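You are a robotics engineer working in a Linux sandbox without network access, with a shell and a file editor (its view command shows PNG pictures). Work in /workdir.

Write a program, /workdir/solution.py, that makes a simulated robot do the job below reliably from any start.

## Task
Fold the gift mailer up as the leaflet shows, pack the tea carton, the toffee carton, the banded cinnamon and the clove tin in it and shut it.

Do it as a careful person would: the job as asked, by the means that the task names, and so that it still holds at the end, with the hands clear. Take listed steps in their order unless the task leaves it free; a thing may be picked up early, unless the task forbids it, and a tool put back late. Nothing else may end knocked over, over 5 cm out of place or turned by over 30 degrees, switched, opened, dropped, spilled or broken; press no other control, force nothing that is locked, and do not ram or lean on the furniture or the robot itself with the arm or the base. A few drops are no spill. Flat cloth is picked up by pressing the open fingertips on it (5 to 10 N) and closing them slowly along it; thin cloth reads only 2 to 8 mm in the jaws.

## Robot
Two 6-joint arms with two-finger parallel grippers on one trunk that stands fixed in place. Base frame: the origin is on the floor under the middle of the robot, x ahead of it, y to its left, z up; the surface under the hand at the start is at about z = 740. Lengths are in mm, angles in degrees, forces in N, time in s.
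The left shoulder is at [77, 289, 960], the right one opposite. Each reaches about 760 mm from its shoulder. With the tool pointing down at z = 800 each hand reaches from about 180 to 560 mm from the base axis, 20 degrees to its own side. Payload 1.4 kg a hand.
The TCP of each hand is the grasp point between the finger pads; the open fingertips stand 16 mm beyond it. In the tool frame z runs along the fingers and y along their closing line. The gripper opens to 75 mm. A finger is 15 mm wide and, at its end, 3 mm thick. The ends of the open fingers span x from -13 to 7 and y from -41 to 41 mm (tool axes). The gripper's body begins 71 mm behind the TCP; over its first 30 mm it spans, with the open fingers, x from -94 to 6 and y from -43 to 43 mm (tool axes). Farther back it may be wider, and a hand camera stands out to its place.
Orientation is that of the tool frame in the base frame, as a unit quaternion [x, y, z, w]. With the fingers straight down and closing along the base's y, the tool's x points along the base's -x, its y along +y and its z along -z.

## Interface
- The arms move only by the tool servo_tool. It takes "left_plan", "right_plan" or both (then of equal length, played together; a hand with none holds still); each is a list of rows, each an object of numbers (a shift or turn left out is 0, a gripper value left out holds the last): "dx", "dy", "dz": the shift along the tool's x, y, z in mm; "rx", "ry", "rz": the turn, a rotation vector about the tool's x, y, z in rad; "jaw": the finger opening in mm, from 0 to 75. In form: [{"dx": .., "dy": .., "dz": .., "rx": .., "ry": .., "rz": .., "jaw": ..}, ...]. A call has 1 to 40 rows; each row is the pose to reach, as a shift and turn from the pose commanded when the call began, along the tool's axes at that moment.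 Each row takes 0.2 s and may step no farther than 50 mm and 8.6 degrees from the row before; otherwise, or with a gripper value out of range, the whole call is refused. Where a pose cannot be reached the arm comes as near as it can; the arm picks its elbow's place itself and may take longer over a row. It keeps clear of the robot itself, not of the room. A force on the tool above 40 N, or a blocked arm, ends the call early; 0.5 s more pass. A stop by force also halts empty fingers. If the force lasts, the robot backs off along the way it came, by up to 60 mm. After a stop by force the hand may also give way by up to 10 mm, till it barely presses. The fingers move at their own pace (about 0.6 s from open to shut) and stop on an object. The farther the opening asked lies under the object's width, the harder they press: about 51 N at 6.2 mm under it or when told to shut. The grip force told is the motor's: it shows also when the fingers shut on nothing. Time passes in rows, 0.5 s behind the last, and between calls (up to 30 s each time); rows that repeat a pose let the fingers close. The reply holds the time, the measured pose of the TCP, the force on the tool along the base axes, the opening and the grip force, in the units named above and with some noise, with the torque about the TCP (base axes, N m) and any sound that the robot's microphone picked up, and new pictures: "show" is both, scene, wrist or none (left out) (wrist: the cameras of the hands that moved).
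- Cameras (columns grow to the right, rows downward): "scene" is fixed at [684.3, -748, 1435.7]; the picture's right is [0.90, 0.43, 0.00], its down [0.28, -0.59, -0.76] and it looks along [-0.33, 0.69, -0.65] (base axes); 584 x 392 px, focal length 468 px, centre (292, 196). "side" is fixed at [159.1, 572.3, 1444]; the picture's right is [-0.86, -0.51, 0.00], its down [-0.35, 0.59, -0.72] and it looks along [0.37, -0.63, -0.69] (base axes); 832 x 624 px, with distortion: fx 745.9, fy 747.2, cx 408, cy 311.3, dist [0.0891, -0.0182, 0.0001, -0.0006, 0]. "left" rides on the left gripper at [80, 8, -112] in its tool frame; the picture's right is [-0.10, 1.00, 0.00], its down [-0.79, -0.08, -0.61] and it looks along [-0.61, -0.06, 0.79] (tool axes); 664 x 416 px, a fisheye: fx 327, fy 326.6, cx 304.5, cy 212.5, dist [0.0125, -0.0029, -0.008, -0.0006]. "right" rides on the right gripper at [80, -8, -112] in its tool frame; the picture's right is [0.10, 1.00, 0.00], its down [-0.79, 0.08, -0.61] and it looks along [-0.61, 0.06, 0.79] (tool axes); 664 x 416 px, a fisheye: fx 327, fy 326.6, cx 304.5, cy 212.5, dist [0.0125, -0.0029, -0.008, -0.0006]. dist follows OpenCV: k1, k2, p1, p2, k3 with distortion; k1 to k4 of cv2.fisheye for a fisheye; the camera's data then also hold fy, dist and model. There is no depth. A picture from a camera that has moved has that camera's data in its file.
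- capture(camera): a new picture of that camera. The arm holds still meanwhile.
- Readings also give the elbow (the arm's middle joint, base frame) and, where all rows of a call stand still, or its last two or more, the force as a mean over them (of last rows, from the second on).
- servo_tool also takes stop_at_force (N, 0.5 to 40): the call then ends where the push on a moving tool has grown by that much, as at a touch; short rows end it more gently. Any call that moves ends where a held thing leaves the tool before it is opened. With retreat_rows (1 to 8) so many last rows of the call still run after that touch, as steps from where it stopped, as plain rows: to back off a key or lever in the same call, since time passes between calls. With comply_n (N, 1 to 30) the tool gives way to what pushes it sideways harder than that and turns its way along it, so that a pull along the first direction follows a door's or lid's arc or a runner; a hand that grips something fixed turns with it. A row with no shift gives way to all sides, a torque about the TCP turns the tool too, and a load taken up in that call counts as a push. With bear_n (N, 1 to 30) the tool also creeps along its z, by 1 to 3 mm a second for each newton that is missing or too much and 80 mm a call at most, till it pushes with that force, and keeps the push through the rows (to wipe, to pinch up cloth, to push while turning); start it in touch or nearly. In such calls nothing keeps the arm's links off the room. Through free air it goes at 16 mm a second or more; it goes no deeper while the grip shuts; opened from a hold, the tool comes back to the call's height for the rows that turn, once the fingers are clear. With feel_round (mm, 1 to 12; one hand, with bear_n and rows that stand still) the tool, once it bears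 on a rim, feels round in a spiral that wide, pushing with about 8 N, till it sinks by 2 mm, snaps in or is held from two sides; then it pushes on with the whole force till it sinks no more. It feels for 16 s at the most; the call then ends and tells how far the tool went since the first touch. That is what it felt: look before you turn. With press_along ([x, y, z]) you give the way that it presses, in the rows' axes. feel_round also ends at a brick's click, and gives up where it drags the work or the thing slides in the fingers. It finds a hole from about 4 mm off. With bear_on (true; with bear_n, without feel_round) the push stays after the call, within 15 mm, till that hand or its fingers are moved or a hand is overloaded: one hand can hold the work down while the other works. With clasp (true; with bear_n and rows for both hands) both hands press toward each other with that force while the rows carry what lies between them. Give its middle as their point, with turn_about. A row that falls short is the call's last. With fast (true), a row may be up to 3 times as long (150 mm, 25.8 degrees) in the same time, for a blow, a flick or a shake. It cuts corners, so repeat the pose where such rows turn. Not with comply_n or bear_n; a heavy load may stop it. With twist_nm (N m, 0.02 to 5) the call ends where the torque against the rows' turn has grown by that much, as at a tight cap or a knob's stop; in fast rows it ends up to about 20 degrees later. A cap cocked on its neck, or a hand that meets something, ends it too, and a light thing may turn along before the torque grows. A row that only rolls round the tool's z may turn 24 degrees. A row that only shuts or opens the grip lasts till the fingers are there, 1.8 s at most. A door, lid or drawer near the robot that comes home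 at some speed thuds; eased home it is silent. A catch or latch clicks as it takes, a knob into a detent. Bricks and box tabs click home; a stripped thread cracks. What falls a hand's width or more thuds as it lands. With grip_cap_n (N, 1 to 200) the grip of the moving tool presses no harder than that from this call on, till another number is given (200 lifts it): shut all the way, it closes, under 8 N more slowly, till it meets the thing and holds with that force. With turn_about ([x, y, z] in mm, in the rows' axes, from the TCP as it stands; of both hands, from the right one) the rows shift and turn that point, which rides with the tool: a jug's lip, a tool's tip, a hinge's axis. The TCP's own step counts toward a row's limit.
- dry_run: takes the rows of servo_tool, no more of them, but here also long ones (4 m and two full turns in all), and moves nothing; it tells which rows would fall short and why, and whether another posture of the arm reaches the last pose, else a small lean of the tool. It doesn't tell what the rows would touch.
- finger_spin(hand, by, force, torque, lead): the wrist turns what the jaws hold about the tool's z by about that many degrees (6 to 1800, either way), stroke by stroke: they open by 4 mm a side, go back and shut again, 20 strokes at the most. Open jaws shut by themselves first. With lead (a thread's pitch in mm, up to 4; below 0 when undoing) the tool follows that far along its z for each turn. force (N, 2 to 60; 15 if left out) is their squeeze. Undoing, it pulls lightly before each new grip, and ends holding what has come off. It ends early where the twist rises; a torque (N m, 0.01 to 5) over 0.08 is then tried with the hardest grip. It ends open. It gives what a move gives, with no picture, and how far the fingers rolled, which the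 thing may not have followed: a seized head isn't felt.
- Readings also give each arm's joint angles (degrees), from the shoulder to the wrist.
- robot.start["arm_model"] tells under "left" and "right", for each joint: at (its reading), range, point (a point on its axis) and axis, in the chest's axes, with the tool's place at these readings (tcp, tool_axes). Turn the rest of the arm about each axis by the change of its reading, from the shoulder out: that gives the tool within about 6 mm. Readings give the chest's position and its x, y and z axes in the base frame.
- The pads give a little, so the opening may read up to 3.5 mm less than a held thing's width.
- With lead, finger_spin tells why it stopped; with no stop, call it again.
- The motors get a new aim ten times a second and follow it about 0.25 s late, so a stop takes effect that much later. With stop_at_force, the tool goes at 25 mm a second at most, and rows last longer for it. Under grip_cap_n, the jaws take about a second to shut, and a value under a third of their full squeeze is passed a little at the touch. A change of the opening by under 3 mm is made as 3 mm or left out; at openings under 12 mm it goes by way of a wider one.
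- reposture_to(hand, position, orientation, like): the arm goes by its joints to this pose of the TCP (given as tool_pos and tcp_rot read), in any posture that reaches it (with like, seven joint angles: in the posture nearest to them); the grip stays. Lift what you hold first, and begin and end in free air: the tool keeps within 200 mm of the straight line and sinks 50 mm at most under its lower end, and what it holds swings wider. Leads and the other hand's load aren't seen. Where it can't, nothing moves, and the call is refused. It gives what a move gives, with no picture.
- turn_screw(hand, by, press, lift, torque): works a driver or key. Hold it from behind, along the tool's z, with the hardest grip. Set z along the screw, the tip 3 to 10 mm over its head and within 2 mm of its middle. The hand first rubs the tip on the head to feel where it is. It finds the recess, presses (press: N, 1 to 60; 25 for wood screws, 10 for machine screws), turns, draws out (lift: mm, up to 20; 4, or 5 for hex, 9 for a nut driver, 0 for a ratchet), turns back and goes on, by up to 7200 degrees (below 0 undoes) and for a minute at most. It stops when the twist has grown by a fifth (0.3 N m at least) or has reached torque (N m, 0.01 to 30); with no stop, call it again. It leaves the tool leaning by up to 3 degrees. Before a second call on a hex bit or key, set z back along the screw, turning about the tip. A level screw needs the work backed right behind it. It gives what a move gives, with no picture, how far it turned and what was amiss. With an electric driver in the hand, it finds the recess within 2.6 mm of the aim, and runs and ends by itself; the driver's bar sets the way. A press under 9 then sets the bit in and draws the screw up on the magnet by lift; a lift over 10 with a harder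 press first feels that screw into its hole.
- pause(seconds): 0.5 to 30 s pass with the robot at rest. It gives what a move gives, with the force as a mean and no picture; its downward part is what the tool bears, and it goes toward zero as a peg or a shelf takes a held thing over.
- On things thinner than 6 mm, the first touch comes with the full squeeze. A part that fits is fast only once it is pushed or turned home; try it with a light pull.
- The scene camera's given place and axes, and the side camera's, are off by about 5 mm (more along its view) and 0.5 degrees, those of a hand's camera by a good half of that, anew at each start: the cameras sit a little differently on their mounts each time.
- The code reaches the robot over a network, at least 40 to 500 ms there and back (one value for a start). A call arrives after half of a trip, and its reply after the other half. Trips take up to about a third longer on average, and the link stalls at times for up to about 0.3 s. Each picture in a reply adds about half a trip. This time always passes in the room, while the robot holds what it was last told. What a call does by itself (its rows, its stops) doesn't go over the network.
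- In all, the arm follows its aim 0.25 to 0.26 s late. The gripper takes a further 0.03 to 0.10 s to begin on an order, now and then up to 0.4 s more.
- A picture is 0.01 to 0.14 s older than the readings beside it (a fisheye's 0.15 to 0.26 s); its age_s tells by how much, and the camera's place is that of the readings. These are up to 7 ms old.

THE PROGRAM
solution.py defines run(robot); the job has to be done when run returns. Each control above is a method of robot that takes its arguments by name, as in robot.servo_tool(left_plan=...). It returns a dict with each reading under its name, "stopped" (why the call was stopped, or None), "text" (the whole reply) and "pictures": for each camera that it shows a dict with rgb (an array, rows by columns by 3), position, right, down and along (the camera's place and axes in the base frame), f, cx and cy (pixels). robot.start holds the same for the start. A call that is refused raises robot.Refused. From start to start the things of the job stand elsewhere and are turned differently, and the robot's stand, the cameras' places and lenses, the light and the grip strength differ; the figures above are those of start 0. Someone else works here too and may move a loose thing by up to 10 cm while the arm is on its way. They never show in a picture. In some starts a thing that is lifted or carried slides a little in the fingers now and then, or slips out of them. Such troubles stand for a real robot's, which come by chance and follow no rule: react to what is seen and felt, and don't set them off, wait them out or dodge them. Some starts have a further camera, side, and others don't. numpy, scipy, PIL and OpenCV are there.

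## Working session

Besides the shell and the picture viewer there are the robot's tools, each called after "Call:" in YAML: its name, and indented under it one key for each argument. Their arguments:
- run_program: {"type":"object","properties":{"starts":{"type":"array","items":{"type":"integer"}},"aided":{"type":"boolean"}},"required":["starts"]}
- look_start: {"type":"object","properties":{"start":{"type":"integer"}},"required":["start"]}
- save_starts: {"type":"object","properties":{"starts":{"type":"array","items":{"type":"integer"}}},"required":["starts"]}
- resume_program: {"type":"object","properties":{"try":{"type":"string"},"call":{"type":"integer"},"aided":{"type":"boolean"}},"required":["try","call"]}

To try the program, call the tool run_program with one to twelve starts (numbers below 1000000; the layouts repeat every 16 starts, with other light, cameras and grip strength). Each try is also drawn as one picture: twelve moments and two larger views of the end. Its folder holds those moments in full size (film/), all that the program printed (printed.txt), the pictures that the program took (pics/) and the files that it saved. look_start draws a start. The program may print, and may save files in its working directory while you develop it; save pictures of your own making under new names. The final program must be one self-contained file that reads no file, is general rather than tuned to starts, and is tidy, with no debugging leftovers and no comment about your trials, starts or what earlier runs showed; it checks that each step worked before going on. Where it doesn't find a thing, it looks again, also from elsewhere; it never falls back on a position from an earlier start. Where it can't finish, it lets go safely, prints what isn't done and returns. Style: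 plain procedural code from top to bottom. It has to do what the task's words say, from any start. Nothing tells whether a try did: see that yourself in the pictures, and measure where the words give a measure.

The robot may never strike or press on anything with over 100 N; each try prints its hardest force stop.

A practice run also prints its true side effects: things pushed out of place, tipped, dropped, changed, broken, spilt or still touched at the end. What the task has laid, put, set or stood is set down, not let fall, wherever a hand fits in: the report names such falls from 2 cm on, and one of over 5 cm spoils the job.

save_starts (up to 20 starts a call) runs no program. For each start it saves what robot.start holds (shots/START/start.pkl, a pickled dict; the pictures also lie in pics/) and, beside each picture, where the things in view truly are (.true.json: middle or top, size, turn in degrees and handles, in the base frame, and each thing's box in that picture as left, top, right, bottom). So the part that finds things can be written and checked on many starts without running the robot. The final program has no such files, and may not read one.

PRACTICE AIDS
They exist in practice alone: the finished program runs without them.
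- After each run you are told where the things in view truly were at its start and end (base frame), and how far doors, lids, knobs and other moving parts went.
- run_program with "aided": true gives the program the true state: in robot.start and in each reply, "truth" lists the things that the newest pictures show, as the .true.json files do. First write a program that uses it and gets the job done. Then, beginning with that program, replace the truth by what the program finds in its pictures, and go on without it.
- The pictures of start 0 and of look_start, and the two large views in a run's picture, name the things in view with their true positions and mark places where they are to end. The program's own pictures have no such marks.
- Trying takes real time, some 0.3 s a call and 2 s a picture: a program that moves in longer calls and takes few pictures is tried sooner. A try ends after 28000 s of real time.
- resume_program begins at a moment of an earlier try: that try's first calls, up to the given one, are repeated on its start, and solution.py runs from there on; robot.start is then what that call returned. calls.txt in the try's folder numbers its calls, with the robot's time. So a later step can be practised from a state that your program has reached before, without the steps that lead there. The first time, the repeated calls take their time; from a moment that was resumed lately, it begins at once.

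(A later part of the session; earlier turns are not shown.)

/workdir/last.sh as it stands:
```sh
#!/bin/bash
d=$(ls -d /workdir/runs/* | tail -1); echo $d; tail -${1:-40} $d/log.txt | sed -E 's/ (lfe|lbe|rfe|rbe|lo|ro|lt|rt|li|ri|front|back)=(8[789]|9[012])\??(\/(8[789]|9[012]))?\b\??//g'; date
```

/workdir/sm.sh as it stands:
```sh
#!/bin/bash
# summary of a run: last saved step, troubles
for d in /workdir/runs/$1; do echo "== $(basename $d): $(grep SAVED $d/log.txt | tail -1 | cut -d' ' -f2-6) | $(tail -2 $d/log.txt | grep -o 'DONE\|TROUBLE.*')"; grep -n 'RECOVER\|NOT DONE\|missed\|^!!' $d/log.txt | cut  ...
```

Call:
run_program:
  starts: [56,60,17,57,58,54]
  aided: true

```text
start 56: the program ran to its end; ended at 1192 s after 476 calls; force stops 1, the hardest at 42 N; side effects: none; picture: runs/091_start56/film.png
truly, at the start (base frame, mm): gift mailer middle [328.0, -11.0, 741.0], turned -110.0 degrees; tea carton middle [238.0, 322.0, 750.0], turned 132.0 degrees; gift mailer inside top [331.0, -12.0, 743.0], turned -110.0 degrees; toffee carton middle [463.0, 426.0, 749.0], turned 165.0 degrees; banded cinnamon middle [317.0, -309.0, 749.0], turned 25.0 degrees; clove tin middle [328.0, -389.0, 749.0], turned -161.0 degrees; gift mailer left wall top middle [385.0, 149.0, 741.0], turned to 0.0 degrees (shut 90.0, open 0.0); gift mailer left inner wall middle [397.0, 181.0, 741.0], turned to 0.0 degrees (shut 90.0, open 0.0); gift mailer left outer wall middle [374.0, 116.0, 741.0], turned to -0.0 degrees (shut 90.0, open 0.0); gift mailer left front ear middle [289.0, 136.0, 741.0], turned to -0.0 degrees (shut 90.0, open 0.0); gift mailer right outer wall middle [282.0, -138.0, 741.0], turned to -0.0 degrees (shut 90.0, open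 0.0); gift mailer right back ear middle [367.0, -158.0, 741.0], turned to 0.0 degrees (shut 90.0, open 0.0); gift mailer left back ear middle [452.0, 77.0, 741.0], turned to 0.0 degrees (shut 90.0, open 0.0); gift mailer right wall top middle [270.0, -171.0, 741.0], turned to 0.0 degrees (shut 90.0, open 0.0); gift mailer back wall middle [411.0, -41.0, 741.0], turned to -0.0 degrees (shut 90.0, open 0.0); gift mailer right front ear middle [204.0, -99.0, 741.0], turned to -0.0 degrees (shut 90.0, open 0.0)
truly, at the end (base frame, mm): gift mailer middle [408.0, 0.0, 741.0], turned -93.0 degrees; tea carton middle [360.0, 478.0, 750.0], turned -180.0 degrees; gift mailer inside top [412.0, 0.0, 743.0], turned -93.0 degrees; toffee carton middle [463.0, 426.0, 749.0], turned 165.0 degrees; banded cinnamon middle [449.0, -379.0, 749.0], turned 0.0 degrees; clove tin middle [328.0, -389.0, 749.0], turned -161.0 degrees; gift mailer right lid wing middle [462.0, -117.0, 860.0], turned to -1.0 degrees (shut 90.0, open 0.0); gift mailer left lid wing middle [473.0, 113.0, 860.0], turned to -1.3 degrees (shut 90.0, open 0.0); gift mailer left wall top middle [413.0, 100.0, 805.0], turned to 87.7 degrees (shut 90.0, open 0.0); gift mailer right wall top middle [404.0, -100.0, 805.0], turned to 83.4 degrees (shut 90.0, open 0.0); gift mailer left front ear middle [382.0, 102.0, 772.0], turned to 89.5 degrees (shut 90.0, open 0.0); gift mailer left outer wall middle [413.0, 104.0, 773.0], turned to 89.6 degrees (shut 90.0, open 0.0); gift mailer right outer wall middle [404.0, -103.0, 773.0], turned to 89.6 degrees (shut 90.0, open 0.0); gift mailer left inner wall middle [413.0, 97.0, 774.0], turned to 91.7 degrees (shut 90.0, open 0.0); gift mailer right front ear middle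 [373.0, -98.0, 772.0], turned to 89.5 degrees (shut 90.0, open 0.0); gift mailer right inner wall middle [404.0, -96.0, 774.0], turned to 95.9 degrees (shut 90.0, open 0.0)
truly, parts that move: gift mailer left wall top turns from 90 (shut) to 0 (open) degrees: 0 at the start, -5.6 to 98.6 on the way, 87.7 at the end; gift mailer left inner wall turns from 90 (shut) to 0 (open) degrees: 0 at the start, -0.2 to 110 on the way, 91.7 at the end; gift mailer left outer wall turns from 90 (shut) to 0 (open) degrees: -0 at the start, -1.1 to 90.5 on the way, 89.6 at the end; gift mailer left front ear turns from 90 (shut) to 0 (open) degrees: -0 at the start, -11.8 to 155.8 on the way, 89.5 at the end; gift mailer right outer wall turns from 90 (shut) to 0 (open) degrees: -0 at the start, -0.1 to 90.4 on the way, 89.6 at the end; gift mailer right back ear turns from 90 (shut) to 0 (open) degrees: 0 at the start, -45.7 to 148.1 on the way, 89.5 at the end; gift mailer left back ear turns from 90 (shut) to 0 (open) degrees: 0 at the start, -22.4 to 151.6 on the way, 89.5 at the end; gift mailer right wall top turns from 90 (shut) to 0 (open) degrees: 0 at the start, -1 to 98.1 on the way, 83.4 at the end
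trouble: the fingers slipped off the front wall
trouble: the right side does not go down between the walls

start 60: the program ran to its end; ended at 1369 s after 492 calls; force stops 0; side effects: none; picture: runs/091_start60/film.png
truly, at the start (base frame, mm): gift mailer middle [465.0, 66.0, 741.0], turned -108.0 degrees; tea carton middle [321.0, 214.0, 750.0], turned 174.0 degrees; gift mailer inside top [469.0, 65.0, 743.0], turned -108.0 degrees; toffee carton middle [457.0, 351.0, 749.0], turned -58.0 degrees; banded cinnamon middle [714.0, -328.0, 749.0], turned 122.0 degrees; clove tin middle [404.0, -321.0, 749.0], turned -129.0 degrees; gift mailer front wall middle [382.0, 93.0, 741.0], turned to 0.0 degrees (shut 90.0, open 0.0); gift mailer right front ear middle [345.0, -26.0, 741.0], turned to -0.0 degrees (shut 90.0, open 0.0); gift mailer right inner wall middle [403.0, -128.0, 741.0], turned to 0.0 degrees (shut 90.0, open 0.0); gift mailer right wall top middle [414.0, -95.0, 741.0], turned to 0.0 degrees (shut 90.0, open 0.0); gift mailer right outer wall middle [424.0, -62.0, 741.0], turned to -0.0 degrees (shut 90.0, open 0.0); gift mailer left front ear middle [421.0, 212.0, 741.0], turned to -0.0 degrees (shut 90.0, open 0.0); gift mailer right back ear middle [510.0, -79.0, 741.0], turned to 0.0 degrees (shut 90.0, open 0.0); gift mailer left outer wall middle [506.0, 195.0, 741.0], turned to -0.0 degrees (shut 90.0, open 0.0); gift mailer left wall top middle [517.0, 228.0, 741.0], turned to 0.0 degrees (shut 90.0, open 0.0); gift mailer left inner wall middle [527.0, 261.0, 741.0], turned to 0.0 degrees (shut 90.0, open 0.0)
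truly, at the end (base frame, mm): gift mailer middle [396.0, 4.0, 741.0], turned -89.0 degrees; tea carton middle [354.0, 407.0, 750.0], turned 179.0 degrees; gift mailer inside top [400.0, 4.0, 743.0], turned -89.0 degrees; toffee carton middle [464.0, 382.0, 749.0], turned 0.0 degrees; banded cinnamon middle [491.0, -455.0, 749.0], turned -179.0 degrees; clove tin middle [398.0, -389.0, 749.0], turned 176.0 degrees; gift mailer left lid wing middle [456.0, 120.0, 860.0], turned to 0.4 degrees (shut 90.0, open 0.0); gift mailer right lid wing middle [460.0, -110.0, 860.0], turned to 0.1 degrees (shut 90.0, open 0.0); gift mailer right wall top middle [398.0, -96.0, 804.0], turned to 94.1 degrees (shut 90.0, open 0.0); gift mailer left inner wall middle [393.0, 207.0, 748.0], turned to 13.4 degrees (shut 90.0, open 0.0); gift mailer left front ear middle [363.0, 102.0, 771.0], turned to 92.5 degrees (shut 90.0, open 0.0); gift mailer right outer wall middle [398.0, -99.0, 773.0], turned to 89.6 degrees (shut 90.0, open 0.0); gift mailer right front ear middle [367.0, -97.0, 771.0], turned to 89.5 degrees (shut 90.0, open 0.0); gift mailer left wall top middle [393.0, 174.0, 742.0], turned to -0.9 degrees (shut 90.0, open 0.0); gift mailer right inner wall middle [398.0, -92.0, 773.0], turned to 85.2 degrees (shut 90.0, open 0.0); gift mailer left back ear middle [427.0, 106.0, 772.0], turned to 87.7 degrees (shut 90.0, open 0.0)
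truly, parts that move: gift mailer front wall turns from 90 (shut) to 0 (open) degrees: 0 at the start, 0 to 140.8 on the way, 90.9 at the end; gift mailer right front ear turns from 90 (shut) to 0 (open) degrees: -0 at the start, -12.1 to 155.6 on the way, 89.5 at the end; gift mailer right inner wall turns from 90 (shut) to 0 (open) degrees: 0 at the start, 0 to 107 on the way, 85.2 at the end; gift mailer right wall top turns from 90 (shut) to 0 (open) degrees: 0 at the start, -1 to 98.3 on the way, 94.1 at the end; gift mailer right outer wall turns from 90 (shut) to 0 (open) degrees: -0 at the start, -0.1 to 90.4 on the way, 89.6 at the end; gift mailer left front ear turns from 90 (shut) to 0 (open) degrees: -0 at the start, -12.1 to 155.5 on the way, 92.5 at the end; gift mailer right back ear turns from 90 (shut) to 0 (open) degrees: 0 at the start, -33 to 144.8 on the way, 89.5 at the end; gift mailer left outer wall turns from 90 (shut) to 0 (open) degrees: -0 at the start, -0.3 to 2.2 on the way, 0.1 at the end
trouble: the fingers slipped off the front wall
trouble: the fingers slipped off the front wall
trouble: the fingers slipped off the front wall

start 17: the program ran to its end; ended at 1218 s after 516 calls; force stops 0; side effects: none; picture: runs/091_start17/film.png
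truly, at the start (base frame, mm): gift mailer middle [431.0, -209.0, 741.0], turned -68.0 degrees; tea carton middle [558.0, 156.0, 750.0], turned 133.0 degrees; gift mailer inside top [435.0, -208.0, 743.0], turned -68.0 degrees; toffee carton middle [676.0, 64.0, 749.0], turned -121.0 degrees; banded cinnamon middle [613.0, -562.0, 749.0], turned -70.0 degrees; clove tin middle [661.0, -360.0, 749.0], turned 131.0 degrees; gift mailer front wall middle [350.0, -243.0, 741.0], turned to 0.0 degrees (shut 90.0, open 0.0); gift mailer right front ear middle [398.0, -358.0, 741.0], turned to -0.0 degrees (shut 90.0, open 0.0); gift mailer right outer wall middle [482.0, -334.0, 741.0], turned to -0.0 degrees (shut 90.0, open 0.0); gift mailer left front ear middle [303.0, -127.0, 741.0], turned to -0.0 degrees (shut 90.0, open 0.0); gift mailer right wall top middle [496.0, -366.0, 741.0], turned to 0.0 degrees (shut 90.0, open 0.0); gift mailer right inner wall middle [509.0, -398.0, 741.0], turned to 0.0 degrees (shut 90.0, open 0.0); gift mailer back wall middle [512.0, -176.0, 741.0], turned to -0.0 degrees (shut 90.0, open 0.0); gift mailer left outer wall middle [380.0, -85.0, 741.0], turned to -0.0 degrees (shut 90.0, open 0.0); gift mailer right back ear middle [559.0, -292.0, 741.0], turned to 0.0 degrees (shut 90.0, open 0.0); gift mailer left wall top middle [366.0, -52.0, 741.0], turned to 0.0 degrees (shut 90.0, open 0.0)
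truly, at the end (base frame, mm): 
truly, parts that move: gift mailer front wall turns from 90 (shut) to 0 (open) degrees: 0 at the start, 0 to 0 on the way, 0 at the end; gift mailer right front ear turns from 90 (shut) to 0 (open) degrees: -0 at the start, -0 to -0 on the way, -0 at the end; gift mailer right outer wall turns from 90 (shut) to 0 (open) degrees: -0 at the start, -0 to -0 on the way, -0 at the end; gift mailer left front ear turns from 90 (shut) to 0 (open) degrees: -0 at the start, -0 to -0 on the way, -0 at the end; gift mailer right wall top turns from 90 (shut) to 0 (open) degrees: 0 at the start, 0 to 0 on the way, 0 at the end; gift mailer right inner wall turns from 90 (shut) to 0 (open) degrees: 0 at the start, 0 to 0 on the way, 0 at the end; gift mailer back wall turns from 90 (shut) to 0 (open) degrees: -0 at the start, -0 to -0 on the way, -0 at the end; gift mailer left outer wall turns from 90 (shut) to 0 (open) degrees: -0 at the start, -0 to -0 on the way, -0 at the end

start 57: the program ran to its end; ended at 1192 s after 488 calls; force stops 0; side effects: none; picture: runs/091_start57/film.png
truly, at the start (base frame, mm): gift mailer middle [247.0, -82.0, 741.0], turned -94.0 degrees; tea carton middle [313.0, 345.0, 750.0], turned 81.0 degrees; gift mailer inside top [251.0, -82.0, 743.0], turned -94.0 degrees; toffee carton middle [308.0, 219.0, 749.0], turned 25.0 degrees; banded cinnamon middle [482.0, -303.0, 749.0], turned -121.0 degrees; clove tin middle [382.0, -392.0, 749.0], turned -144.0 degrees; gift mailer left back ear middle [342.0, 36.0, 741.0], turned to 0.0 degrees (shut 90.0, open 0.0); gift mailer left wall top middle [259.0, 88.0, 741.0], turned to 0.0 degrees (shut 90.0, open 0.0); gift mailer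 left inner wall middle [262.0, 122.0, 741.0], turned to 0.0 degrees (shut 90.0, open 0.0); gift mailer left outer wall middle [257.0, 53.0, 741.0], turned to -0.0 degrees (shut 90.0, open 0.0); gift mailer left lid wing middle [430.0, 20.0, 741.0], turned to 0.0 degrees (shut 90.0, open 0.0); gift mailer left front ear middle [170.0, 49.0, 741.0], turned to -0.0 degrees (shut 90.0, open 0.0); gift mailer back wall middle [335.0, -88.0, 741.0], turned to -0.0 degrees (shut 90.0, open 0.0); gift mailer lid middle [421.0, -95.0, 741.0], turned to -0.0 degrees (shut 90.0, open 0.0); gift mailer front wall middle [159.0, -75.0, 741.0], turned to 0.0 degrees (shut 90.0, open 0.0); gift mailer tuck flap middle [503.0, -101.0, 741.0], turned to -0.0 degrees (shut 90.0, open 0.0)
truly, at the end (base frame, mm): gift mailer middle [404.0, -3.0, 741.0], turned -93.0 degrees; tea carton middle [350.0, 471.0, 750.0], turned 0.0 degrees; gift mailer inside top [408.0, -4.0, 743.0], turned -93.0 degrees; toffee carton middle [432.0, 384.0, 749.0], turned 0.0 degrees; banded cinnamon middle [484.0, -387.0, 749.0], turned 180.0 degrees; clove tin middle [382.0, -392.0, 749.0], turned -144.0 degrees; gift mailer right lid wing middle [456.0, -121.0, 860.0], turned to 1.1 degrees (shut 90.0, open 0.0); gift mailer left lid wing middle [468.0, 109.0, 860.0], turned to -0.7 degrees (shut 90.0, open 0.0); gift mailer right wall top middle [399.0, -104.0, 805.0], turned to 79.8 degrees (shut 90.0, open 0.0); gift mailer left wall top middle [409.0, 97.0, 805.0], turned to 86.4 degrees (shut 90.0, open 0.0); gift mailer right outer wall middle [399.0, -107.0, 773.0], turned to 89.6 degrees (shut 90.0, open 0.0); gift mailer right front ear middle [368.0, -102.0, 771.0], turned to 89.5 degrees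 (shut 90.0, open 0.0); gift mailer right inner wall middle [399.0, -100.0, 775.0], turned to 99.5 degrees (shut 90.0, open 0.0); gift mailer left front ear middle [378.0, 98.0, 771.0], turned to 89.5 degrees (shut 90.0, open 0.0); gift mailer left outer wall middle [409.0, 100.0, 773.0], turned to 89.6 degrees (shut 90.0, open 0.0); gift mailer right back ear middle [431.0, -105.0, 772.0], turned to 89.5 degrees (shut 90.0, open 0.0)
truly, parts that move: gift mailer left back ear turns from 90 (shut) to 0 (open) degrees: 0 at the start, -18.6 to 151.6 on the way, 89.5 at the end; gift mailer left wall top turns from 90 (shut) to 0 (open) degrees: 0 at the start, -5.4 to 98.3 on the way, 86.4 at the end; gift mailer left inner wall turns from 90 (shut) to 0 (open) degrees: 0 at the start, -0.5 to 109.7 on the way, 93 at the end; gift mailer left outer wall turns from 90 (shut) to 0 (open) degrees: -0 at the start, -0.9 to 90.5 on the way, 89.6 at the end; gift mailer left lid wing turns from 90 (shut) to 0 (open) degrees: 0 at the start, -0.7 to 0.3 on the way, -0.7 at the end; gift mailer left front ear turns from 90 (shut) to 0 (open) degrees: -0 at the start, -12.1 to 155.6 on the way, 89.5 at the end; gift mailer back wall turns from 90 (shut) to 0 (open) degrees: -0 at the start, -0.1 to 150.8 on the way, 89.7 at the end; gift mailer lid turns from 90 (shut) to 0 (open) degrees: -0 at the start, -1.2 to 9.4 on the way, -1.2 at the end

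start 58: the program ran to its end; ended at 1377 s after 573 calls; force stops 0; side effects: none; picture: runs/091_start58/film.png
truly, at the start (base frame, mm): gift mailer middle [492.0, -68.0, 741.0], turned 83.0 degrees; tea carton middle [439.0, 275.0, 750.0], turned -55.0 degrees; gift mailer inside top [489.0, -68.0, 743.0], turned 83.0 degrees; toffee carton middle [566.0, 339.0, 749.0], turned 73.0 degrees; banded cinnamon middle [360.0, -338.0, 749.0], turned 104.0 degrees; clove tin middle [532.0, -465.0, 749.0], turned -7.0 degrees; gift mailer right lid wing middle [334.0, 68.0, 741.0], turned to 0.0 degrees (shut 90.0, open 0.0); gift mailer left lid wing middle [304.0, -160.0, 741.0], turned to 0.0 degrees (shut 90.0, open 0.0); gift mailer left back ear middle [391.0, -181.0, 741.0], turned to 0.0 degrees (shut 90.0, open 0.0); gift mailer right back ear middle [422.0, 67.0, 741.0], turned to 0.0 degrees (shut 90.0, open 0.0); gift mailer left wall top middle [471.0, -237.0, 741.0], turned to 0.0 degrees (shut 90.0, open 0.0); gift mailer lid middle [319.0, -46.0, 741.0], turned to -0.0 degrees (shut 90.0, open 0.0); gift mailer left inner wall middle [467.0, -271.0, 741.0], turned to 0.0 degrees (shut 90.0, open 0.0); gift mailer left outer wall middle [475.0, -202.0, 741.0], turned to -0.0 degrees (shut 90.0, open 0.0); gift mailer tuck flap middle [237.0, -36.0, 741.0], turned to -0.0 degrees (shut 90.0, open 0.0); gift mailer back wall middle [405.0, -57.0, 741.0], turned to -0.0 degrees (shut 90.0, open 0.0)
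truly, at the end (base frame, mm): gift mailer middle [407.0, 5.0, 741.0], turned -91.0 degrees; tea carton middle [443.0, 383.0, 750.0], turned 1.0 degrees; gift mailer inside top [411.0, 5.0, 743.0], turned -91.0 degrees; toffee carton middle [433.0, 498.0, 749.0], turned 0.0 degrees; banded cinnamon middle [363.0, -388.0, 749.0], turned 180.0 degrees; clove tin middle [532.0, -465.0, 749.0], turned -7.0 degrees; gift mailer right lid wing middle [465.0, -111.0, 860.0], turned to -0.9 degrees (shut 90.0, open 0.0); gift mailer left lid wing middle [467.0, 120.0, 860.0], turned to 0.2 degrees (shut 90.0, open 0.0); gift mailer right wall top middle [405.0, -95.0, 805.0], turned to 84.7 degrees (shut 90.0, open 0.0); gift mailer left wall top middle [408.0, 105.0, 804.0], turned to 93.5 degrees (shut 90.0, open 0.0); gift mailer right outer wall middle [405.0, -98.0, 773.0], turned to 89.6 degrees (shut 90.0, open 0.0); gift mailer right front ear middle [374.0, -94.0, 772.0], turned to 89.5 degrees (shut 90.0, open 0.0); gift mailer right inner wall middle [405.0, -91.0, 774.0], turned to 94.6 degrees (shut 90.0, open 0.0); gift mailer left outer wall middle [408.0, 109.0, 773.0], turned to 89.6 degrees (shut 90.0, open 0.0); gift mailer left front ear middle [376.0, 106.0, 772.0], turned to 89.5 degrees (shut 90.0, open 0.0); gift mailer left inner wall middle [408.0, 102.0, 773.0], turned to 85.9 degrees (shut 90.0, open 0.0)
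truly, parts that move: gift mailer right lid wing turns from 90 (shut) to 0 (open) degrees: 0 at the start, -3.3 to 0.3 on the way, -0.9 at the end; gift mailer left lid wing turns from 90 (shut) to 0 (open) degrees: 0 at the start, 0 to 0.4 on the way, 0.2 at the end; gift mailer left back ear turns from 90 (shut) to 0 (open) degrees: 0 at the start, -16.2 to 143.4 on the way, 89.5 at the end; gift mailer right back ear turns from 90 (shut) to 0 (open) degrees: 0 at the start, -34.2 to 148.4 on the way, 89.5 at the end; gift mailer left wall top turns from 90 (shut) to 0 (open) degrees: 0 at the start, -5.5 to 99 on the way, 93.5 at the end; gift mailer lid turns from 90 (shut) to 0 (open) degrees: -0 at the start, -1.5 to 8.5 on the way, -1.3 at the end; gift mailer left inner wall turns from 90 (shut) to 0 (open) degrees: 0 at the start, -0.1 to 107.5 on the way, 85.9 at the end; gift mailer left outer wall turns from 90 (shut) to 0 (open) degrees: -0 at the start, -0.1 to 90.5 on the way, 89.6 at the end
trouble: the fingers slipped off the right inner wall

start 54: the program ran to its end; ended at 1185 s after 470 calls; force stops 0; side effects: none; picture: runs/091_start54/film.png
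truly, at the start (base frame, mm): gift mailer middle [573.0, -241.0, 741.0], turned 106.0 degrees; tea carton middle [610.0, 124.0, 750.0], turned 88.0 degrees; gift mailer inside top [569.0, -242.0, 743.0], turned 106.0 degrees; toffee carton middle [339.0, 155.0, 749.0], turned -32.0 degrees; banded cinnamon middle [322.0, -471.0, 749.0], turned 111.0 degrees; clove tin middle [409.0, -537.0, 749.0], turned 78.0 degrees; gift mailer right lid wing middle [374.0, -177.0, 741.0], turned to 0.0 degrees (shut 90.0, open 0.0); gift mailer tuck flap middle [325.0, -310.0, 741.0], turned to -0.0 degrees (shut 90.0, open 0.0); gift mailer right back ear middle [456.0, -144.0, 741.0], turned to 0.0 degrees (shut 90.0, open 0.0); gift mailer lid middle [405.0, -288.0, 741.0], turned to -0.0 degrees (shut 90.0, open 0.0); gift mailer right inner wall middle [518.0, -44.0, 741.0], turned to 0.0 degrees (shut 90.0, open 0.0); gift mailer right wall top middle [527.0, -78.0, 741.0], turned to 0.0 degrees (shut 90.0, open 0.0); gift mailer right outer wall middle [537.0, -111.0, 741.0], turned to -0.0 degrees (shut 90.0, open 0.0); gift mailer left lid wing middle [435.0, -399.0, 741.0], turned to 0.0 degrees (shut 90.0, open 0.0); gift mailer back wall middle [488.0, -265.0, 741.0], turned to -0.0 degrees (shut 90.0, open 0.0); gift mailer left back ear middle [523.0, -385.0, 741.0], turned to 0.0 degrees (shut 90.0, open 0.0)
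truly, at the end (base frame, mm): gift mailer middle [396.0, 2.0, 741.0], turned -88.0 degrees; tea carton middle [513.0, 379.0, 750.0], turned -178.0 degrees; gift mailer inside top [400.0, 2.0, 743.0], turned -88.0 degrees; toffee carton middle [357.0, 381.0, 749.0], turned 0.0 degrees; banded cinnamon middle [351.0, -642.0, 749.0], turned -179.0 degrees; clove tin middle [409.0, -537.0, 749.0], turned 78.0 degrees; gift mailer left lid wing middle [453.0, 120.0, 860.0], turned to 0.2 degrees (shut 90.0, open 0.0); gift mailer right lid wing middle [462.0, -111.0, 860.0], turned to 0.2 degrees (shut 90.0, open 0.0); gift mailer right wall top middle [400.0, -98.0, 804.0], turned to 94.0 degrees (shut 90.0, open 0.0); gift mailer left inner wall middle [389.0, 206.0, 748.0], turned to 13.3 degrees (shut 90.0, open 0.0); gift mailer right front ear middle [369.0, -99.0, 771.0], turned to 89.5 degrees (shut 90.0, open 0.0); gift mailer right outer wall middle [400.0, -101.0, 773.0], turned to 89.6 degrees (shut 90.0, open 0.0); gift mailer left front ear middle [362.0, 100.0, 771.0], turned to 92.7 degrees (shut 90.0, open 0.0); gift mailer right inner wall middle [400.0, -94.0, 773.0], turned to 85.3 degrees (shut 90.0, open 0.0); gift mailer left wall top middle [390.0, 172.0, 742.0], turned to -1.0 degrees (shut 90.0, open 0.0); gift mailer left back ear middle [425.0, 105.0, 772.0], turned to 87.3 degrees (shut 90.0, open 0.0)
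truly, parts that move: gift mailer right lid wing turns from 90 (shut) to 0 (open) degrees: 0 at the start, 0 to 0.4 on the way, 0.2 at the end; gift mailer tuck flap turns from 90 (shut) to 0 (open) degrees: -0 at the start, -0 to -0 on the way, 0 at the end; gift mailer right back ear turns from 90 (shut) to 0 (open) degrees: 0 at the start, -36.1 to 146.5 on the way, 89.5 at the end; gift mailer lid turns from 90 (shut) to 0 (open) degrees: -0 at the start, -1.5 to 8.5 on the way, -1.4 at the end; gift mailer right inner wall turns from 90 (shut) to 0 (open) degrees: 0 at the start, 0 to 102.8 on the way, 85.3 at the end; gift mailer right wall top turns from 90 (shut) to 0 (open) degrees: 0 at the start, -0.5 to 98.1 on the way, 94 at the end; gift mailer right outer wall turns from 90 (shut) to 0 (open) degrees: -0 at the start, -0.1 to 90.4 on the way, 89.6 at the end; gift mailer left lid wing turns from 90 (shut) to 0 (open) degrees: 0 at the start, 0 to 0.5 on the way, 0.2 at the end
```

```bash
cd /workdir; ./sm.sh '091_*' 160; for s in 56 60; do echo "=== $s"; sed -n '/SAVED turn_ears_in/,$p' runs/091_start$s/log.txt | sed -E 's/ (front|back|lid|lfe|lbe|rfe|rbe|lw|rw|tuck)=[-0-9?\/]*//g' | cut -c1-170; done
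```

```text
== 091_start17: rightside call 346 t 874.8 | TROUBLE could not fold: left outer, left top, left inner
83:NOT DONE {'right outer': 90, 'right top': 90, 'right inner': 90}
102:NOT DONE {'left outer': 90, 'left top': 90, 'left inner': 90}
114:NOT DONE {'left outer': 90, 'left top': 90, 'left inner': 90}
125:NOT DONE {'left outer': 90, 'left top': 90, 'left inner': 90}
136:NOT DONE {'left outer': 90, 'left top': 90, 'left inner': 90}
== 091_start54: turn_ears_in call 309 t 829.0 | TROUBLE could not fold: right outer, right top, right inner
8:missed l [ 116.8 -444.7   15.9] F [-1.9  2.2 -5.3] w 0.0 2.3 [573 -241 -164]
72:NOT DONE {'right outer': 90, 'right top': 90, 'right inner': 90}
84:NOT DONE {'right outer': 90, 'right top': 90, 'right inner': 90}
95:NOT DONE {'right outer': 90, 'right top': 90, 'right inner': 90}
106:NOT DONE {'right outer': 90, 'right top': 90, 'right inner': 90}
== 091_start56: roll_sides call 476 t 1190.4 | DONE
23:!! servo_tool stopped in row 1 (left hand): the force on the tool passed its limit at 42 N (the readings are from after the stop); the commanded pose is now 
27:RECOVER the fingers slipped off the front wall
29:NOT DONE {'front': 16}
69:NOT DONE {'right outer': 90, 'right top': 90, 'right inner': 90}
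73:RECOVER the right side does not go down between the walls
74:!! servo_tool None left hand out of reach, approached as far as the arm can: row 1 (row 1: the arm can't take that pose from this posture; short by 0.0 mm an
96:NOT DONE {'right outer': 90, 'right top': 90, 'right inner': 90}
110:!! servo_tool None left hand out of reach, approached as far as the arm can: row 1 (row 1: the arm can't take that pose from this posture; short by 0.0 mm a
120:NOT DONE {'left outer': 90, 'left top': 90, 'left inner': 90}
130:!! servo_tool None right hand out of reach, approached as far as the arm can: row 1 (row 1: the arm can't take that pose from this posture; short by 0.0 mm 
== 091_start57: roll_sides call 488 t 1191.3 | DONE
64:NOT DONE {'right outer': 90, 'right top': 90, 'right inner': 90}
95:NOT DONE {'right outer': 90, 'right top': 90, 'right inner': 90}
140:NOT DONE {'left outer': 90, 'left top': 90, 'left inner': 90}
== 091_start58: rightside call 403 t 1009.6 | TROUBLE could not fold: left outer, left top, left inner
49:RECOVER the fingers slipped off the right inner wall
51:NOT DONE {'right inner': 21}
75:NOT DONE {'right outer': 90, 'right top': 90, 'right inner': 90}
85:!! servo_tool None left hand out of reach, approached as far as the arm can: row 1 (row 1: the arm can't take that pose from this posture; short by 0.0 mm an
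97:NOT DONE {'left outer': 90, 'left top': 90, 'left inner': 90}
109:NOT DONE {'left outer': 90, 'left top': 90, 'left inner': 90}
120:NOT DONE {'left outer': 90, 'left top': 90, 'left inner': 90}
131:NOT DONE {'left outer': 90, 'left top': 90, 'left inner': 90}
== 091_start60: turn_ears_in call 331 t 967.6 | TROUBLE could not fold: right outer, right top, right inner
30:RECOVER the fingers slipped off the front wall
32:NOT DONE {'front': 16}
36:RECOVER the fingers slipped off the front wall
38:NOT DONE {'front': 16}
42:RECOVER the fingers slipped off the front wall
44:NOT DONE {'front': 16}
80:NOT DONE {'right outer': 90, 'right top': 90, 'right inner': 90}
92:NOT DONE {'right outer': 90, 'right top': 90, 'right inner': 90}
103:NOT DONE {'right outer': 90, 'right top': 90, 'right inner': 90}
114:NOT DONE {'right outer': 90, 'right top': 90, 'right inner': 90}
=== 56
SAVED turn_ears_in call 268 t 725.4 [398 0 0][393.1  -0.   -0.3] li=13/12 ri=22/22
  fit ['62ri'] 332 0.48 mis 0.001 [399 0 0][394.1  -0.2  -0.3] li=13/12 ri=22?/22
  fit ['63ri'] 367 0.53 mis 0.001 [399 0 0][394.9  -0.7  -0.5] li=13/12 ri=22?/22
touch r [  -0.6 -255.4   -0.2] F [ 1.2  1.6 -5.9] w 0.0 42.4 [399 0 0] li=13? ri=22
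under r [  -1.7 -214.2    2.6] F [ 0.4 -0.3  0.3] w 0.0 42.6 [399 0 0] li=13? ri=22
rolled r [  1.9 -96.7  37.2] F [-0.4 -1.3 -1.5] w 49.9 0.2 [401 3 1] li=13? ro=88 rt=90 ri=52
down r [  4.3 -83.5  17.5] F [-0.7 -0.6 -0.3] w 37.9 0.4 [401 3 1] li=13? ro=89 rt=98 ri=52
SPOILED
  fit ['64le', '65ri', '66sc'] 883 0.42 mis 0.001 [402 3 1][397.2   2.2   0.6] li=13/12 ro=90/92 rt=70/89 ri=107/89
NOT DONE {'right outer': 90, 'right top': 90, 'right inner': 90}
  fit ['67ri'] 235 0.55 mis 0.002 [402 3 1][397.3   1.9   0.3] li=13/12 ro=90?/92 rt=70?/90 ri=107?/89
rolled r [ 11.4 -84.7  53.7] F [  6.1   2.  -15.6] w 45.4 10.6 [407 7 3] li=13? ro=83 rt=7 ri=111
down r [ 11.3 -83.8  53. ] F [  8.5   3.3 -21.3] w 43.2 27.7 [407 7 3] li=13? ro=84 rt=2 ri=117
RECOVER the right side does not go down between the walls
!! servo_tool None left hand out of reach, approached as far as the arm can: row 1 (row 1: the arm can't take that pose from this posture; short by 0.0 mm and 3.0 degrees
  fit ['68le', '69ri', '70sc'] 900 0.49 mis 0.002 [415 17 1][409.8  16.3   0.9] li=13/12 ro=51?/86 rt=30/91 ri=72/91
   rescan {'right outer': np.float64(55.881719283050856)}
  fit ['68le', '69ri', '70sc'] 940 0.46 mis 0.002 [415 17 1][410.   15.7   1. ] li=13/12 ro=51?/52 rt=30/92 ri=72/91
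   rescan {'right top': np.float64(6.954688309266345), 'right inner': np.float64(6.052060312502746)}
  fit ['68le', '69ri', '70sc'] 970 0.47 mis 0.047 [415 17 1][410.   15.9   1. ] li=13/12 ro=51?/56 rt=30/7 ri=72/6
   rescan {'right top': np.float64(86.73630374797096), 'right inner': np.float64(91.05474338382194)}
  fit ['68le', '69ri', '70sc'] 884 0.48 mis 0.002 [415 17 1][410.3  17.3   1. ] li=13/12 ro=51?/85 rt=30/90 ri=72/91
   rescan {'right outer': np.float64(55.295048134641675)}
  fit ['68le', '69ri', '70sc'] 946 0.43 mis 0.001 [415 17 1][410.8  16.5   1.1] li=13/12 ro=51?/51 rt=30/92 ri=72/91
   rescan {'right top': np.float64(7.333446013812107), 'right inner': np.float64(6.2770694892607395)}
  fit ['68le', '69ri', '70sc'] 954 0.47 mis 0.047 [415 17 1][410.7  16.6   1.1] li=13/12 ro=51?/55 rt=30/7 ri=72/6
   rescan {'right top': np.float64(87.10335782175432), 'right inner': np.float64(91.27349542823691)}
  fit ['68le', '69ri', '70sc'] 887 0.47 mis 0.002 [415 17 1][410.3  17.3   1. ] li=13/12 ro=51?/86 rt=30/90 ri=72/91
   rescan {'right outer': np.float64(55.74111163264335)}
  fit ['68le', '69ri', '70sc'] 930 0.46 mis 0.001 [415 17 1][410.8  16.5   1.1] li=13/12 ro=51?/51 rt=30/92 ri=72/91
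   rescan {'right top': np.float64(7.0890973255031895), 'right inner': np.float64(6.075603666785398)}
  fit ['68le', '69ri', '70sc'] 954 0.47 mis 0.047 [415 17 1][410.7  16.6   1.1] li=13/12 ro=51?/56 rt=30/7 ri=72/6
   rescan {'right top': np.float64(86.84330578303914), 'right inner': np.float64(91.05791662834994)}
  fit ['68le', '69ri', '70sc', '71le', '72ri'] 1506 0.5 mis 0.001 [415 17 1][410.8  16.2   0.9] li=13/12 ro=51/80 rt=30/95 ri=72/95
   rescan {'right outer': np.float64(49.650579756846724), 'right top': np.float64(-24.88539990284555)}
  fit ['68le', '69ri', '70sc', '71le', '72ri'] 1639 0.52 mis 0.001 [415 17 1][411.4  15.6   1.1] li=13/12 ro=51/53 rt=30/-16 ri=72/114
NOT DONE {'right outer': 90, 'right top': 90, 'right inner': 90}
  fit ['73ri'] 284 0.62 mis 0.007 [417 17 2][412.7  16.    1.4] li=13/12 ro=51?/53 rt=30?/-16 ri=72?/114
  fit ['74le', '75ri', '76sc'] 904 0.5 mis 0.001 [401 2 1][396.3   1.4   0.7] li=13/12 ro=51/52 rt=30/-16 ri=72/115
  fit ['77ri'] 250 0.7 mis 0.005 [401 3 1][396.7   1.    0.3] li=13/12 ro=51?/52 rt=30?/-16 ri=72?/115
   (lost)
rolled r [  6.1 -83.6  48.4] F [  4.7   0.3 -11.2] w 42.7 3.6 [402 3 1] li=13? ro=89 rt=14 ri=108
down r [  4.9 -82.4  46.7] F [  7.9   3.  -20.1] w 39.8 12.3 [402 3 1] li=13? ro=90 rt=2 ri=120
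press r [-36.  -97.5  71.5] F [  2.9   1.3 -17.6] w 8.6 37.9 [404 5 2] li=13? ro=90 rt=70 ri=110
eased r [-35.9 -96.4  71.6] F [  2.3   0.6 -16.5] w 13.9 0.0 [404 5 2] li=13? ro=90 rt=70 ri=105
press r [-36.3 -98.   71. ] F [  2.4   0.9 -21. ] w 8.6 37.8 [404 5 2] li=13? ro=90 rt=70 ri=110
eased r [-36.5 -96.6  70.6] F [  1.8   0.3 -19.8] w 13.9 0.0 [404 5 2] li=13? ro=90 rt=70 ri=109
press r [-37.8 -99.3  69. ] F [  1.7   0.7 -24.2] w 8.6 39.9 [404 4 2] li=13? ro=90 rt=78 ri=102
   ~~ heard: click, click
eased r [-37.4 -97.4  68.7] F [  1.2   0.2 -22.8] w 13.4 0.1 [404 4 2] li=13? ro=90 rt=85 ri=95
!! servo_tool None left hand out of reach, approached as far as the arm can: row 1 (row 1: the arm can't take that pose from this posture; short by 0.0 mm and 3.0 degrees
  fit ['78le', '79ri', '80sc'] 928 0.51 mis 0.001 [404 4 2][399.3   2.7   1.8] li=14/12 ro=90/93 rt=84/90 ri=95/90
SAVED rightside call 400 t 1026.4 [404 4 2][399.3   2.7   1.8] li=14/12 ro=90/90 rt=84/90 ri=95/90
  fit ['81le'] 398 0.59 mis 0.002 [401 3 1][396.4   1.    1.1] li=14?/12 ro=90/90 rt=84/90 ri=95/90
touch l [  1.2 254.5   3.7] F [ 1.2 -1.6 -6.9] w 0.0 42.5 [401 3 1] li=14 ro=90 rt=84 ri=95
under l [ -0.7 216.3   6.1] F [ 0.4 -1.2 -0.9] w 0.0 42.3 [401 3 1] lt=2 li=19 ro=90 rt=84 ri=95
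rolled l [-1.8 99.9 35.2] F [-1.4  1.7  1. ] w 49.9 0.2 [402 3 1] lo=89 lt=95 li=48 ro=90 rt=84 ri=95
down l [ 2.3 87.  17.7] F [ 0.   0.1 -1.3] w 38.2 1.0 [402 3 1] lo=90 lt=99 li=51 ro=90 rt=84 ri=95
SPOILED
  fit ['82le', '83ri', '84sc'] 724 0.62 mis 0.002 [405 2 0][400.3   1.2  -0.4] lo=90/92 lt=70/90 li=109/90 ro=90/90 rt=84/90 ri=95/90
NOT DONE {'left outer': 90, 'left top': 90, 'left inner': 90}
  fit ['85le'] 319 0.65 mis 0.002 [403 2 -1][400.    0.7  -0.9] lo=90?/92 lt=70?/90 li=109?/90 ro=90/90 rt=84/90 ri=95/90
   (lost)
rolled l [ 1.6 86.8 28.4] F [ 1.6 -1.1 -4.1] w 43.7 0.2 [404 2 -1] lo=87 lt=58 li=85 ro=90 rt=84 ri=96
down l [-1.6 89.6 12.6] F [-0.8 -0.3  0.1] w 38.6 0.2 [404 2 -1] lo=88 lt=66 li=88 ro=90 rt=84 ri=96
press l [-39.7  98.9  73.2] F [  6.1  -1.2 -19.2] w 8.6 35.3 [408 -1 -3] lo=90 lt=70 li=110 ro=90 rt=84 ri=96
eased l [-39.7  97.5  73. ] F [  5.7  -0.7 -18.5] w 14.2 0.2 [408 -1 -3] lo=90 lt=70 li=109 ro=90 rt=84 ri=96
press l [-40.6  99.6  71.1] F [  4.8  -0.8 -22.1] w 8.6 38.7 [409 -1 -3] lo=90 lt=78 li=103 ro=90 rt=84 ri=96
   ~~ heard: click, click
eased l [-40.5  97.9  70.1] F [  3.8   0.1 -20.7] w 14.4 0.1 [409 -1 -3] lo=90 lt=88 li=92 ro=90 rt=84 ri=96
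!! servo_tool None right hand out of reach, approached as far as the arm can: row 1 (row 1: the arm can't take that pose from this posture; short by 0.0 mm and 3.0 degree
  fit ['86le', '87ri', '88sc'] 746 0.55 mis 0.002 [408 0 -3][403.1   0.8  -2.5] lo=90/93 lt=88/89 li=92/90 ro=90/90 rt=83/90 ri=96/90
SAVED leftside call 476 t 1190.4 [408 0 -3][403.1   0.8  -2.5] lo=90/90 lt=88/90 li=92/90 ro=90/90 rt=83/90 ri=96/90
SAVED roll_sides call 476 t 1190.4 [408 0 -3][403.1   0.8  -2.5] lo=90/90 lt=88/90 li=92/90 ro=90/90 rt=83/90 ri=96/90
DONE
=== 60
SAVED turn_ears_in call 331 t 967.6 [400 7 -1][403.3   7.9  -0.4] li=13/12 ri=22/22
  fit ['66ri'] 363 0.37 mis 0.002 [397 6 -1][401.3   7.3  -0.7] li=13/12 ri=22?/22
  fit ['67ri'] 382 0.44 mis 0.002 [397 6 -1][401.2   7.3  -0.7] li=13/12 ri=22?/22
touch r [  -0.3 -255.    -0.4] F [ 1.   1.1 -5.6] w 0.0 44.8 [397 6 -1] li=13? ri=22
under r [  -1.6 -214.7    4.3] F [ 0.2  0.5 -0.6] w 0.0 44.9 [397 6 -1] li=13? ri=23
rolled r [ -0.1 -98.2  37.3] F [ 0.1 -1.1 -2.3] w 50.2 0.5 [397 6 -1] li=13? ro=88 rt=90 ri=50
down r [  1.4 -85.   16.3] F [-0.3 -0.8  0.3] w 38.0 0.6 [397 6 -1] li=13? ro=89 rt=98 ri=52
SPOILED
  fit ['68le', '69ri', '70sc'] 1024 0.36 mis 0.001 [401 6 0][404.2   6.8   0. ] li=13/12 ro=90/91 rt=78/88 ri=101/88
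NOT DONE {'right outer': 90, 'right top': 90, 'right inner': 90}
  fit ['71ri'] 280 0.64 mis 0.003 [398 6 0][402.1   6.    0.3] li=13/12 ro=90?/91 rt=78?/88 ri=101?/88
rolled r [  4.1 -90.2  35.8] F [ 0.1 -0.1  0. ] w 44.1 0.1 [398 6 0] li=13? ro=90 rt=78 ri=101
down r [ -1.5 -90.5  13.9] F [ 0.4  0.6 -1.7] w 38.0 0.0 [398 6 0] li=13? ro=90 rt=78 ri=101
   ~~ heard: click, click
press r [-33.8 -98.5  69.8] F [ -0.5   0.5 -13.2] w 8.7 37.1 [398 6 0] li=13? ro=90 rt=83 ri=98
eased r [-34.  -98.   69.6] F [ -0.4  -0.3 -12.6] w 13.7 0.0 [398 6 0] li=13? ro=90 rt=86 ri=94
press r [-34.9 -99.   69.4] F [ -0.1   0.  -17.2] w 8.7 40.6 [398 6 0] li=13? ro=90 rt=88 ri=92
eased r [-36.1 -98.8  68.7] F [  0.3  -0.5 -17. ] w 13.7 0.0 [398 6 0] li=13? ro=90 rt=90 ri=90
press r [ -36.7 -100.    68.3] F [  0.5   0.  -21.4] w 8.7 39.8 [398 6 0] li=13? ro=90 rt=90 ri=90
eased r [-36.5 -99.4  67.9] F [  0.4  -0.6 -20.6] w 13.7 0.0 [398 5 0] li=13? ro=90 rt=91 ri=88
  fit ['72le', '73ri', '74sc'] 1011 0.36 mis 0.001 [398 5 0][401.8   6.4   0.5] li=13/12 ro=90/90 rt=91/89 ri=88/89
NOT DONE {'right outer': 90, 'right top': 90, 'right inner': 90}
  fit ['75ri'] 310 0.6 mis 0.003 [398 5 1][400.3   5.9   0.5] li=13/12 ro=90?/90 rt=91?/89 ri=88?/88
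rolled r [  2.7 -91.6  35.2] F [-0.2 -0.3  0.8] w 44.1 0.0 [398 5 1] li=13? ro=90 rt=91 ri=89
down r [ -0.2 -91.8  14.9] F [ 0.2  0.7 -1.6] w 38.0 0.1 [398 5 1] li=13? ro=90 rt=91 ri=89
press r [-32.9 -98.2  69.5] F [ -0.6   0.3 -12.6] w 8.7 39.1 [398 5 1] li=13? ro=90 rt=91 ri=90
eased r [-33.5 -98.1  69. ] F [ -0.7  -0.4 -11.9] w 14.4 0.0 [398 5 1] li=13? ro=90 rt=92 ri=88
press r [-34.1 -99.7  68.8] F [ -0.5  -0.1 -16.4] w 8.7 35.4 [398 5 1] li=13? ro=90 rt=92 ri=88
eased r [-34.1 -98.4  68.5] F [ -0.7  -0.5 -16. ] w 13.7 0.1 [398 5 1] li=13? ro=90 rt=93 ri=87
press r [ -35.3 -100.6   68. ] F [ -0.    0.  -20.8] w 8.7 41.0 [398 5 1] li=13? ro=90 rt=94 ri=87
eased r [-35.4 -99.6  68.1] F [  0.1  -0.4 -20.3] w 13.7 0.1 [397 5 1] li=13? ro=90 rt=94 ri=85
  fit ['76le', '77ri', '78sc'] 1030 0.34 mis 0.001 [397 5 1][400.9   6.1   0.8] li=13/13 ro=90/91 rt=94/89 ri=85/89
NOT DONE {'right outer': 90, 'right top': 90, 'right inner': 90}
  fit ['79ri'] 300 0.63 mis 0.002 [396 5 1][398.8   5.5   1.1] li=13/13 ro=90?/91 rt=94?/89 ri=85?/89
rolled r [  3.3 -90.5  36.6] F [-0.  -0.2  0.3] w 44.1 0.1 [396 5 1] li=13? ro=90 rt=94 ri=86
down r [  0.7 -90.6  13.7] F [-0.   0.6 -1.3] w 38.0 0.1 [396 5 1] li=13? ro=90 rt=94 ri=86
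press r [-32.2 -98.8  70.1] F [ -0.7   0.6 -12.6] w 8.7 37.5 [396 5 1] li=13? ro=90 rt=94 ri=87
eased r [-33.6 -99.   69.2] F [ -0.4  -0.2 -11.9] w 13.7 0.1 [396 5 1] li=13? ro=90 rt=92 ri=87
press r [-34.2 -98.8  69.4] F [  0.2   0.  -17. ] w 8.7 38.5 [396 5 1] li=13? ro=90 rt=93 ri=87
eased r [-34.6 -98.9  68.6] F [ -0.1  -0.5 -15.8] w 13.7 0.0 [396 5 1] li=13? ro=90 rt=93 ri=86
press r [ -36.2 -100.8   67.9] F [  0.6   0.1 -21.1] w 8.7 40.7 [396 4 1] li=13? ro=90 rt=94 ri=86
eased r [-36.  -99.6  67.7] F [  0.3  -0.5 -20.2] w 13.7 0.0 [396 4 1] li=13? ro=90 rt=94 ri=85
  fit ['80le', '81ri', '82sc'] 1021 0.34 mis 0.001 [396 4 1][399.5   5.1   1.2] li=13/13 ro=90/91 rt=94/90 ri=85/89
NOT DONE {'right outer': 90, 'right top': 90, 'right inner': 90}
TROUBLE could not fold: right outer, right top, right inner
[396 4 1][399.5   5.1   1.2] li=13/13 ro=90/91 rt=94/90 ri=85/89
```

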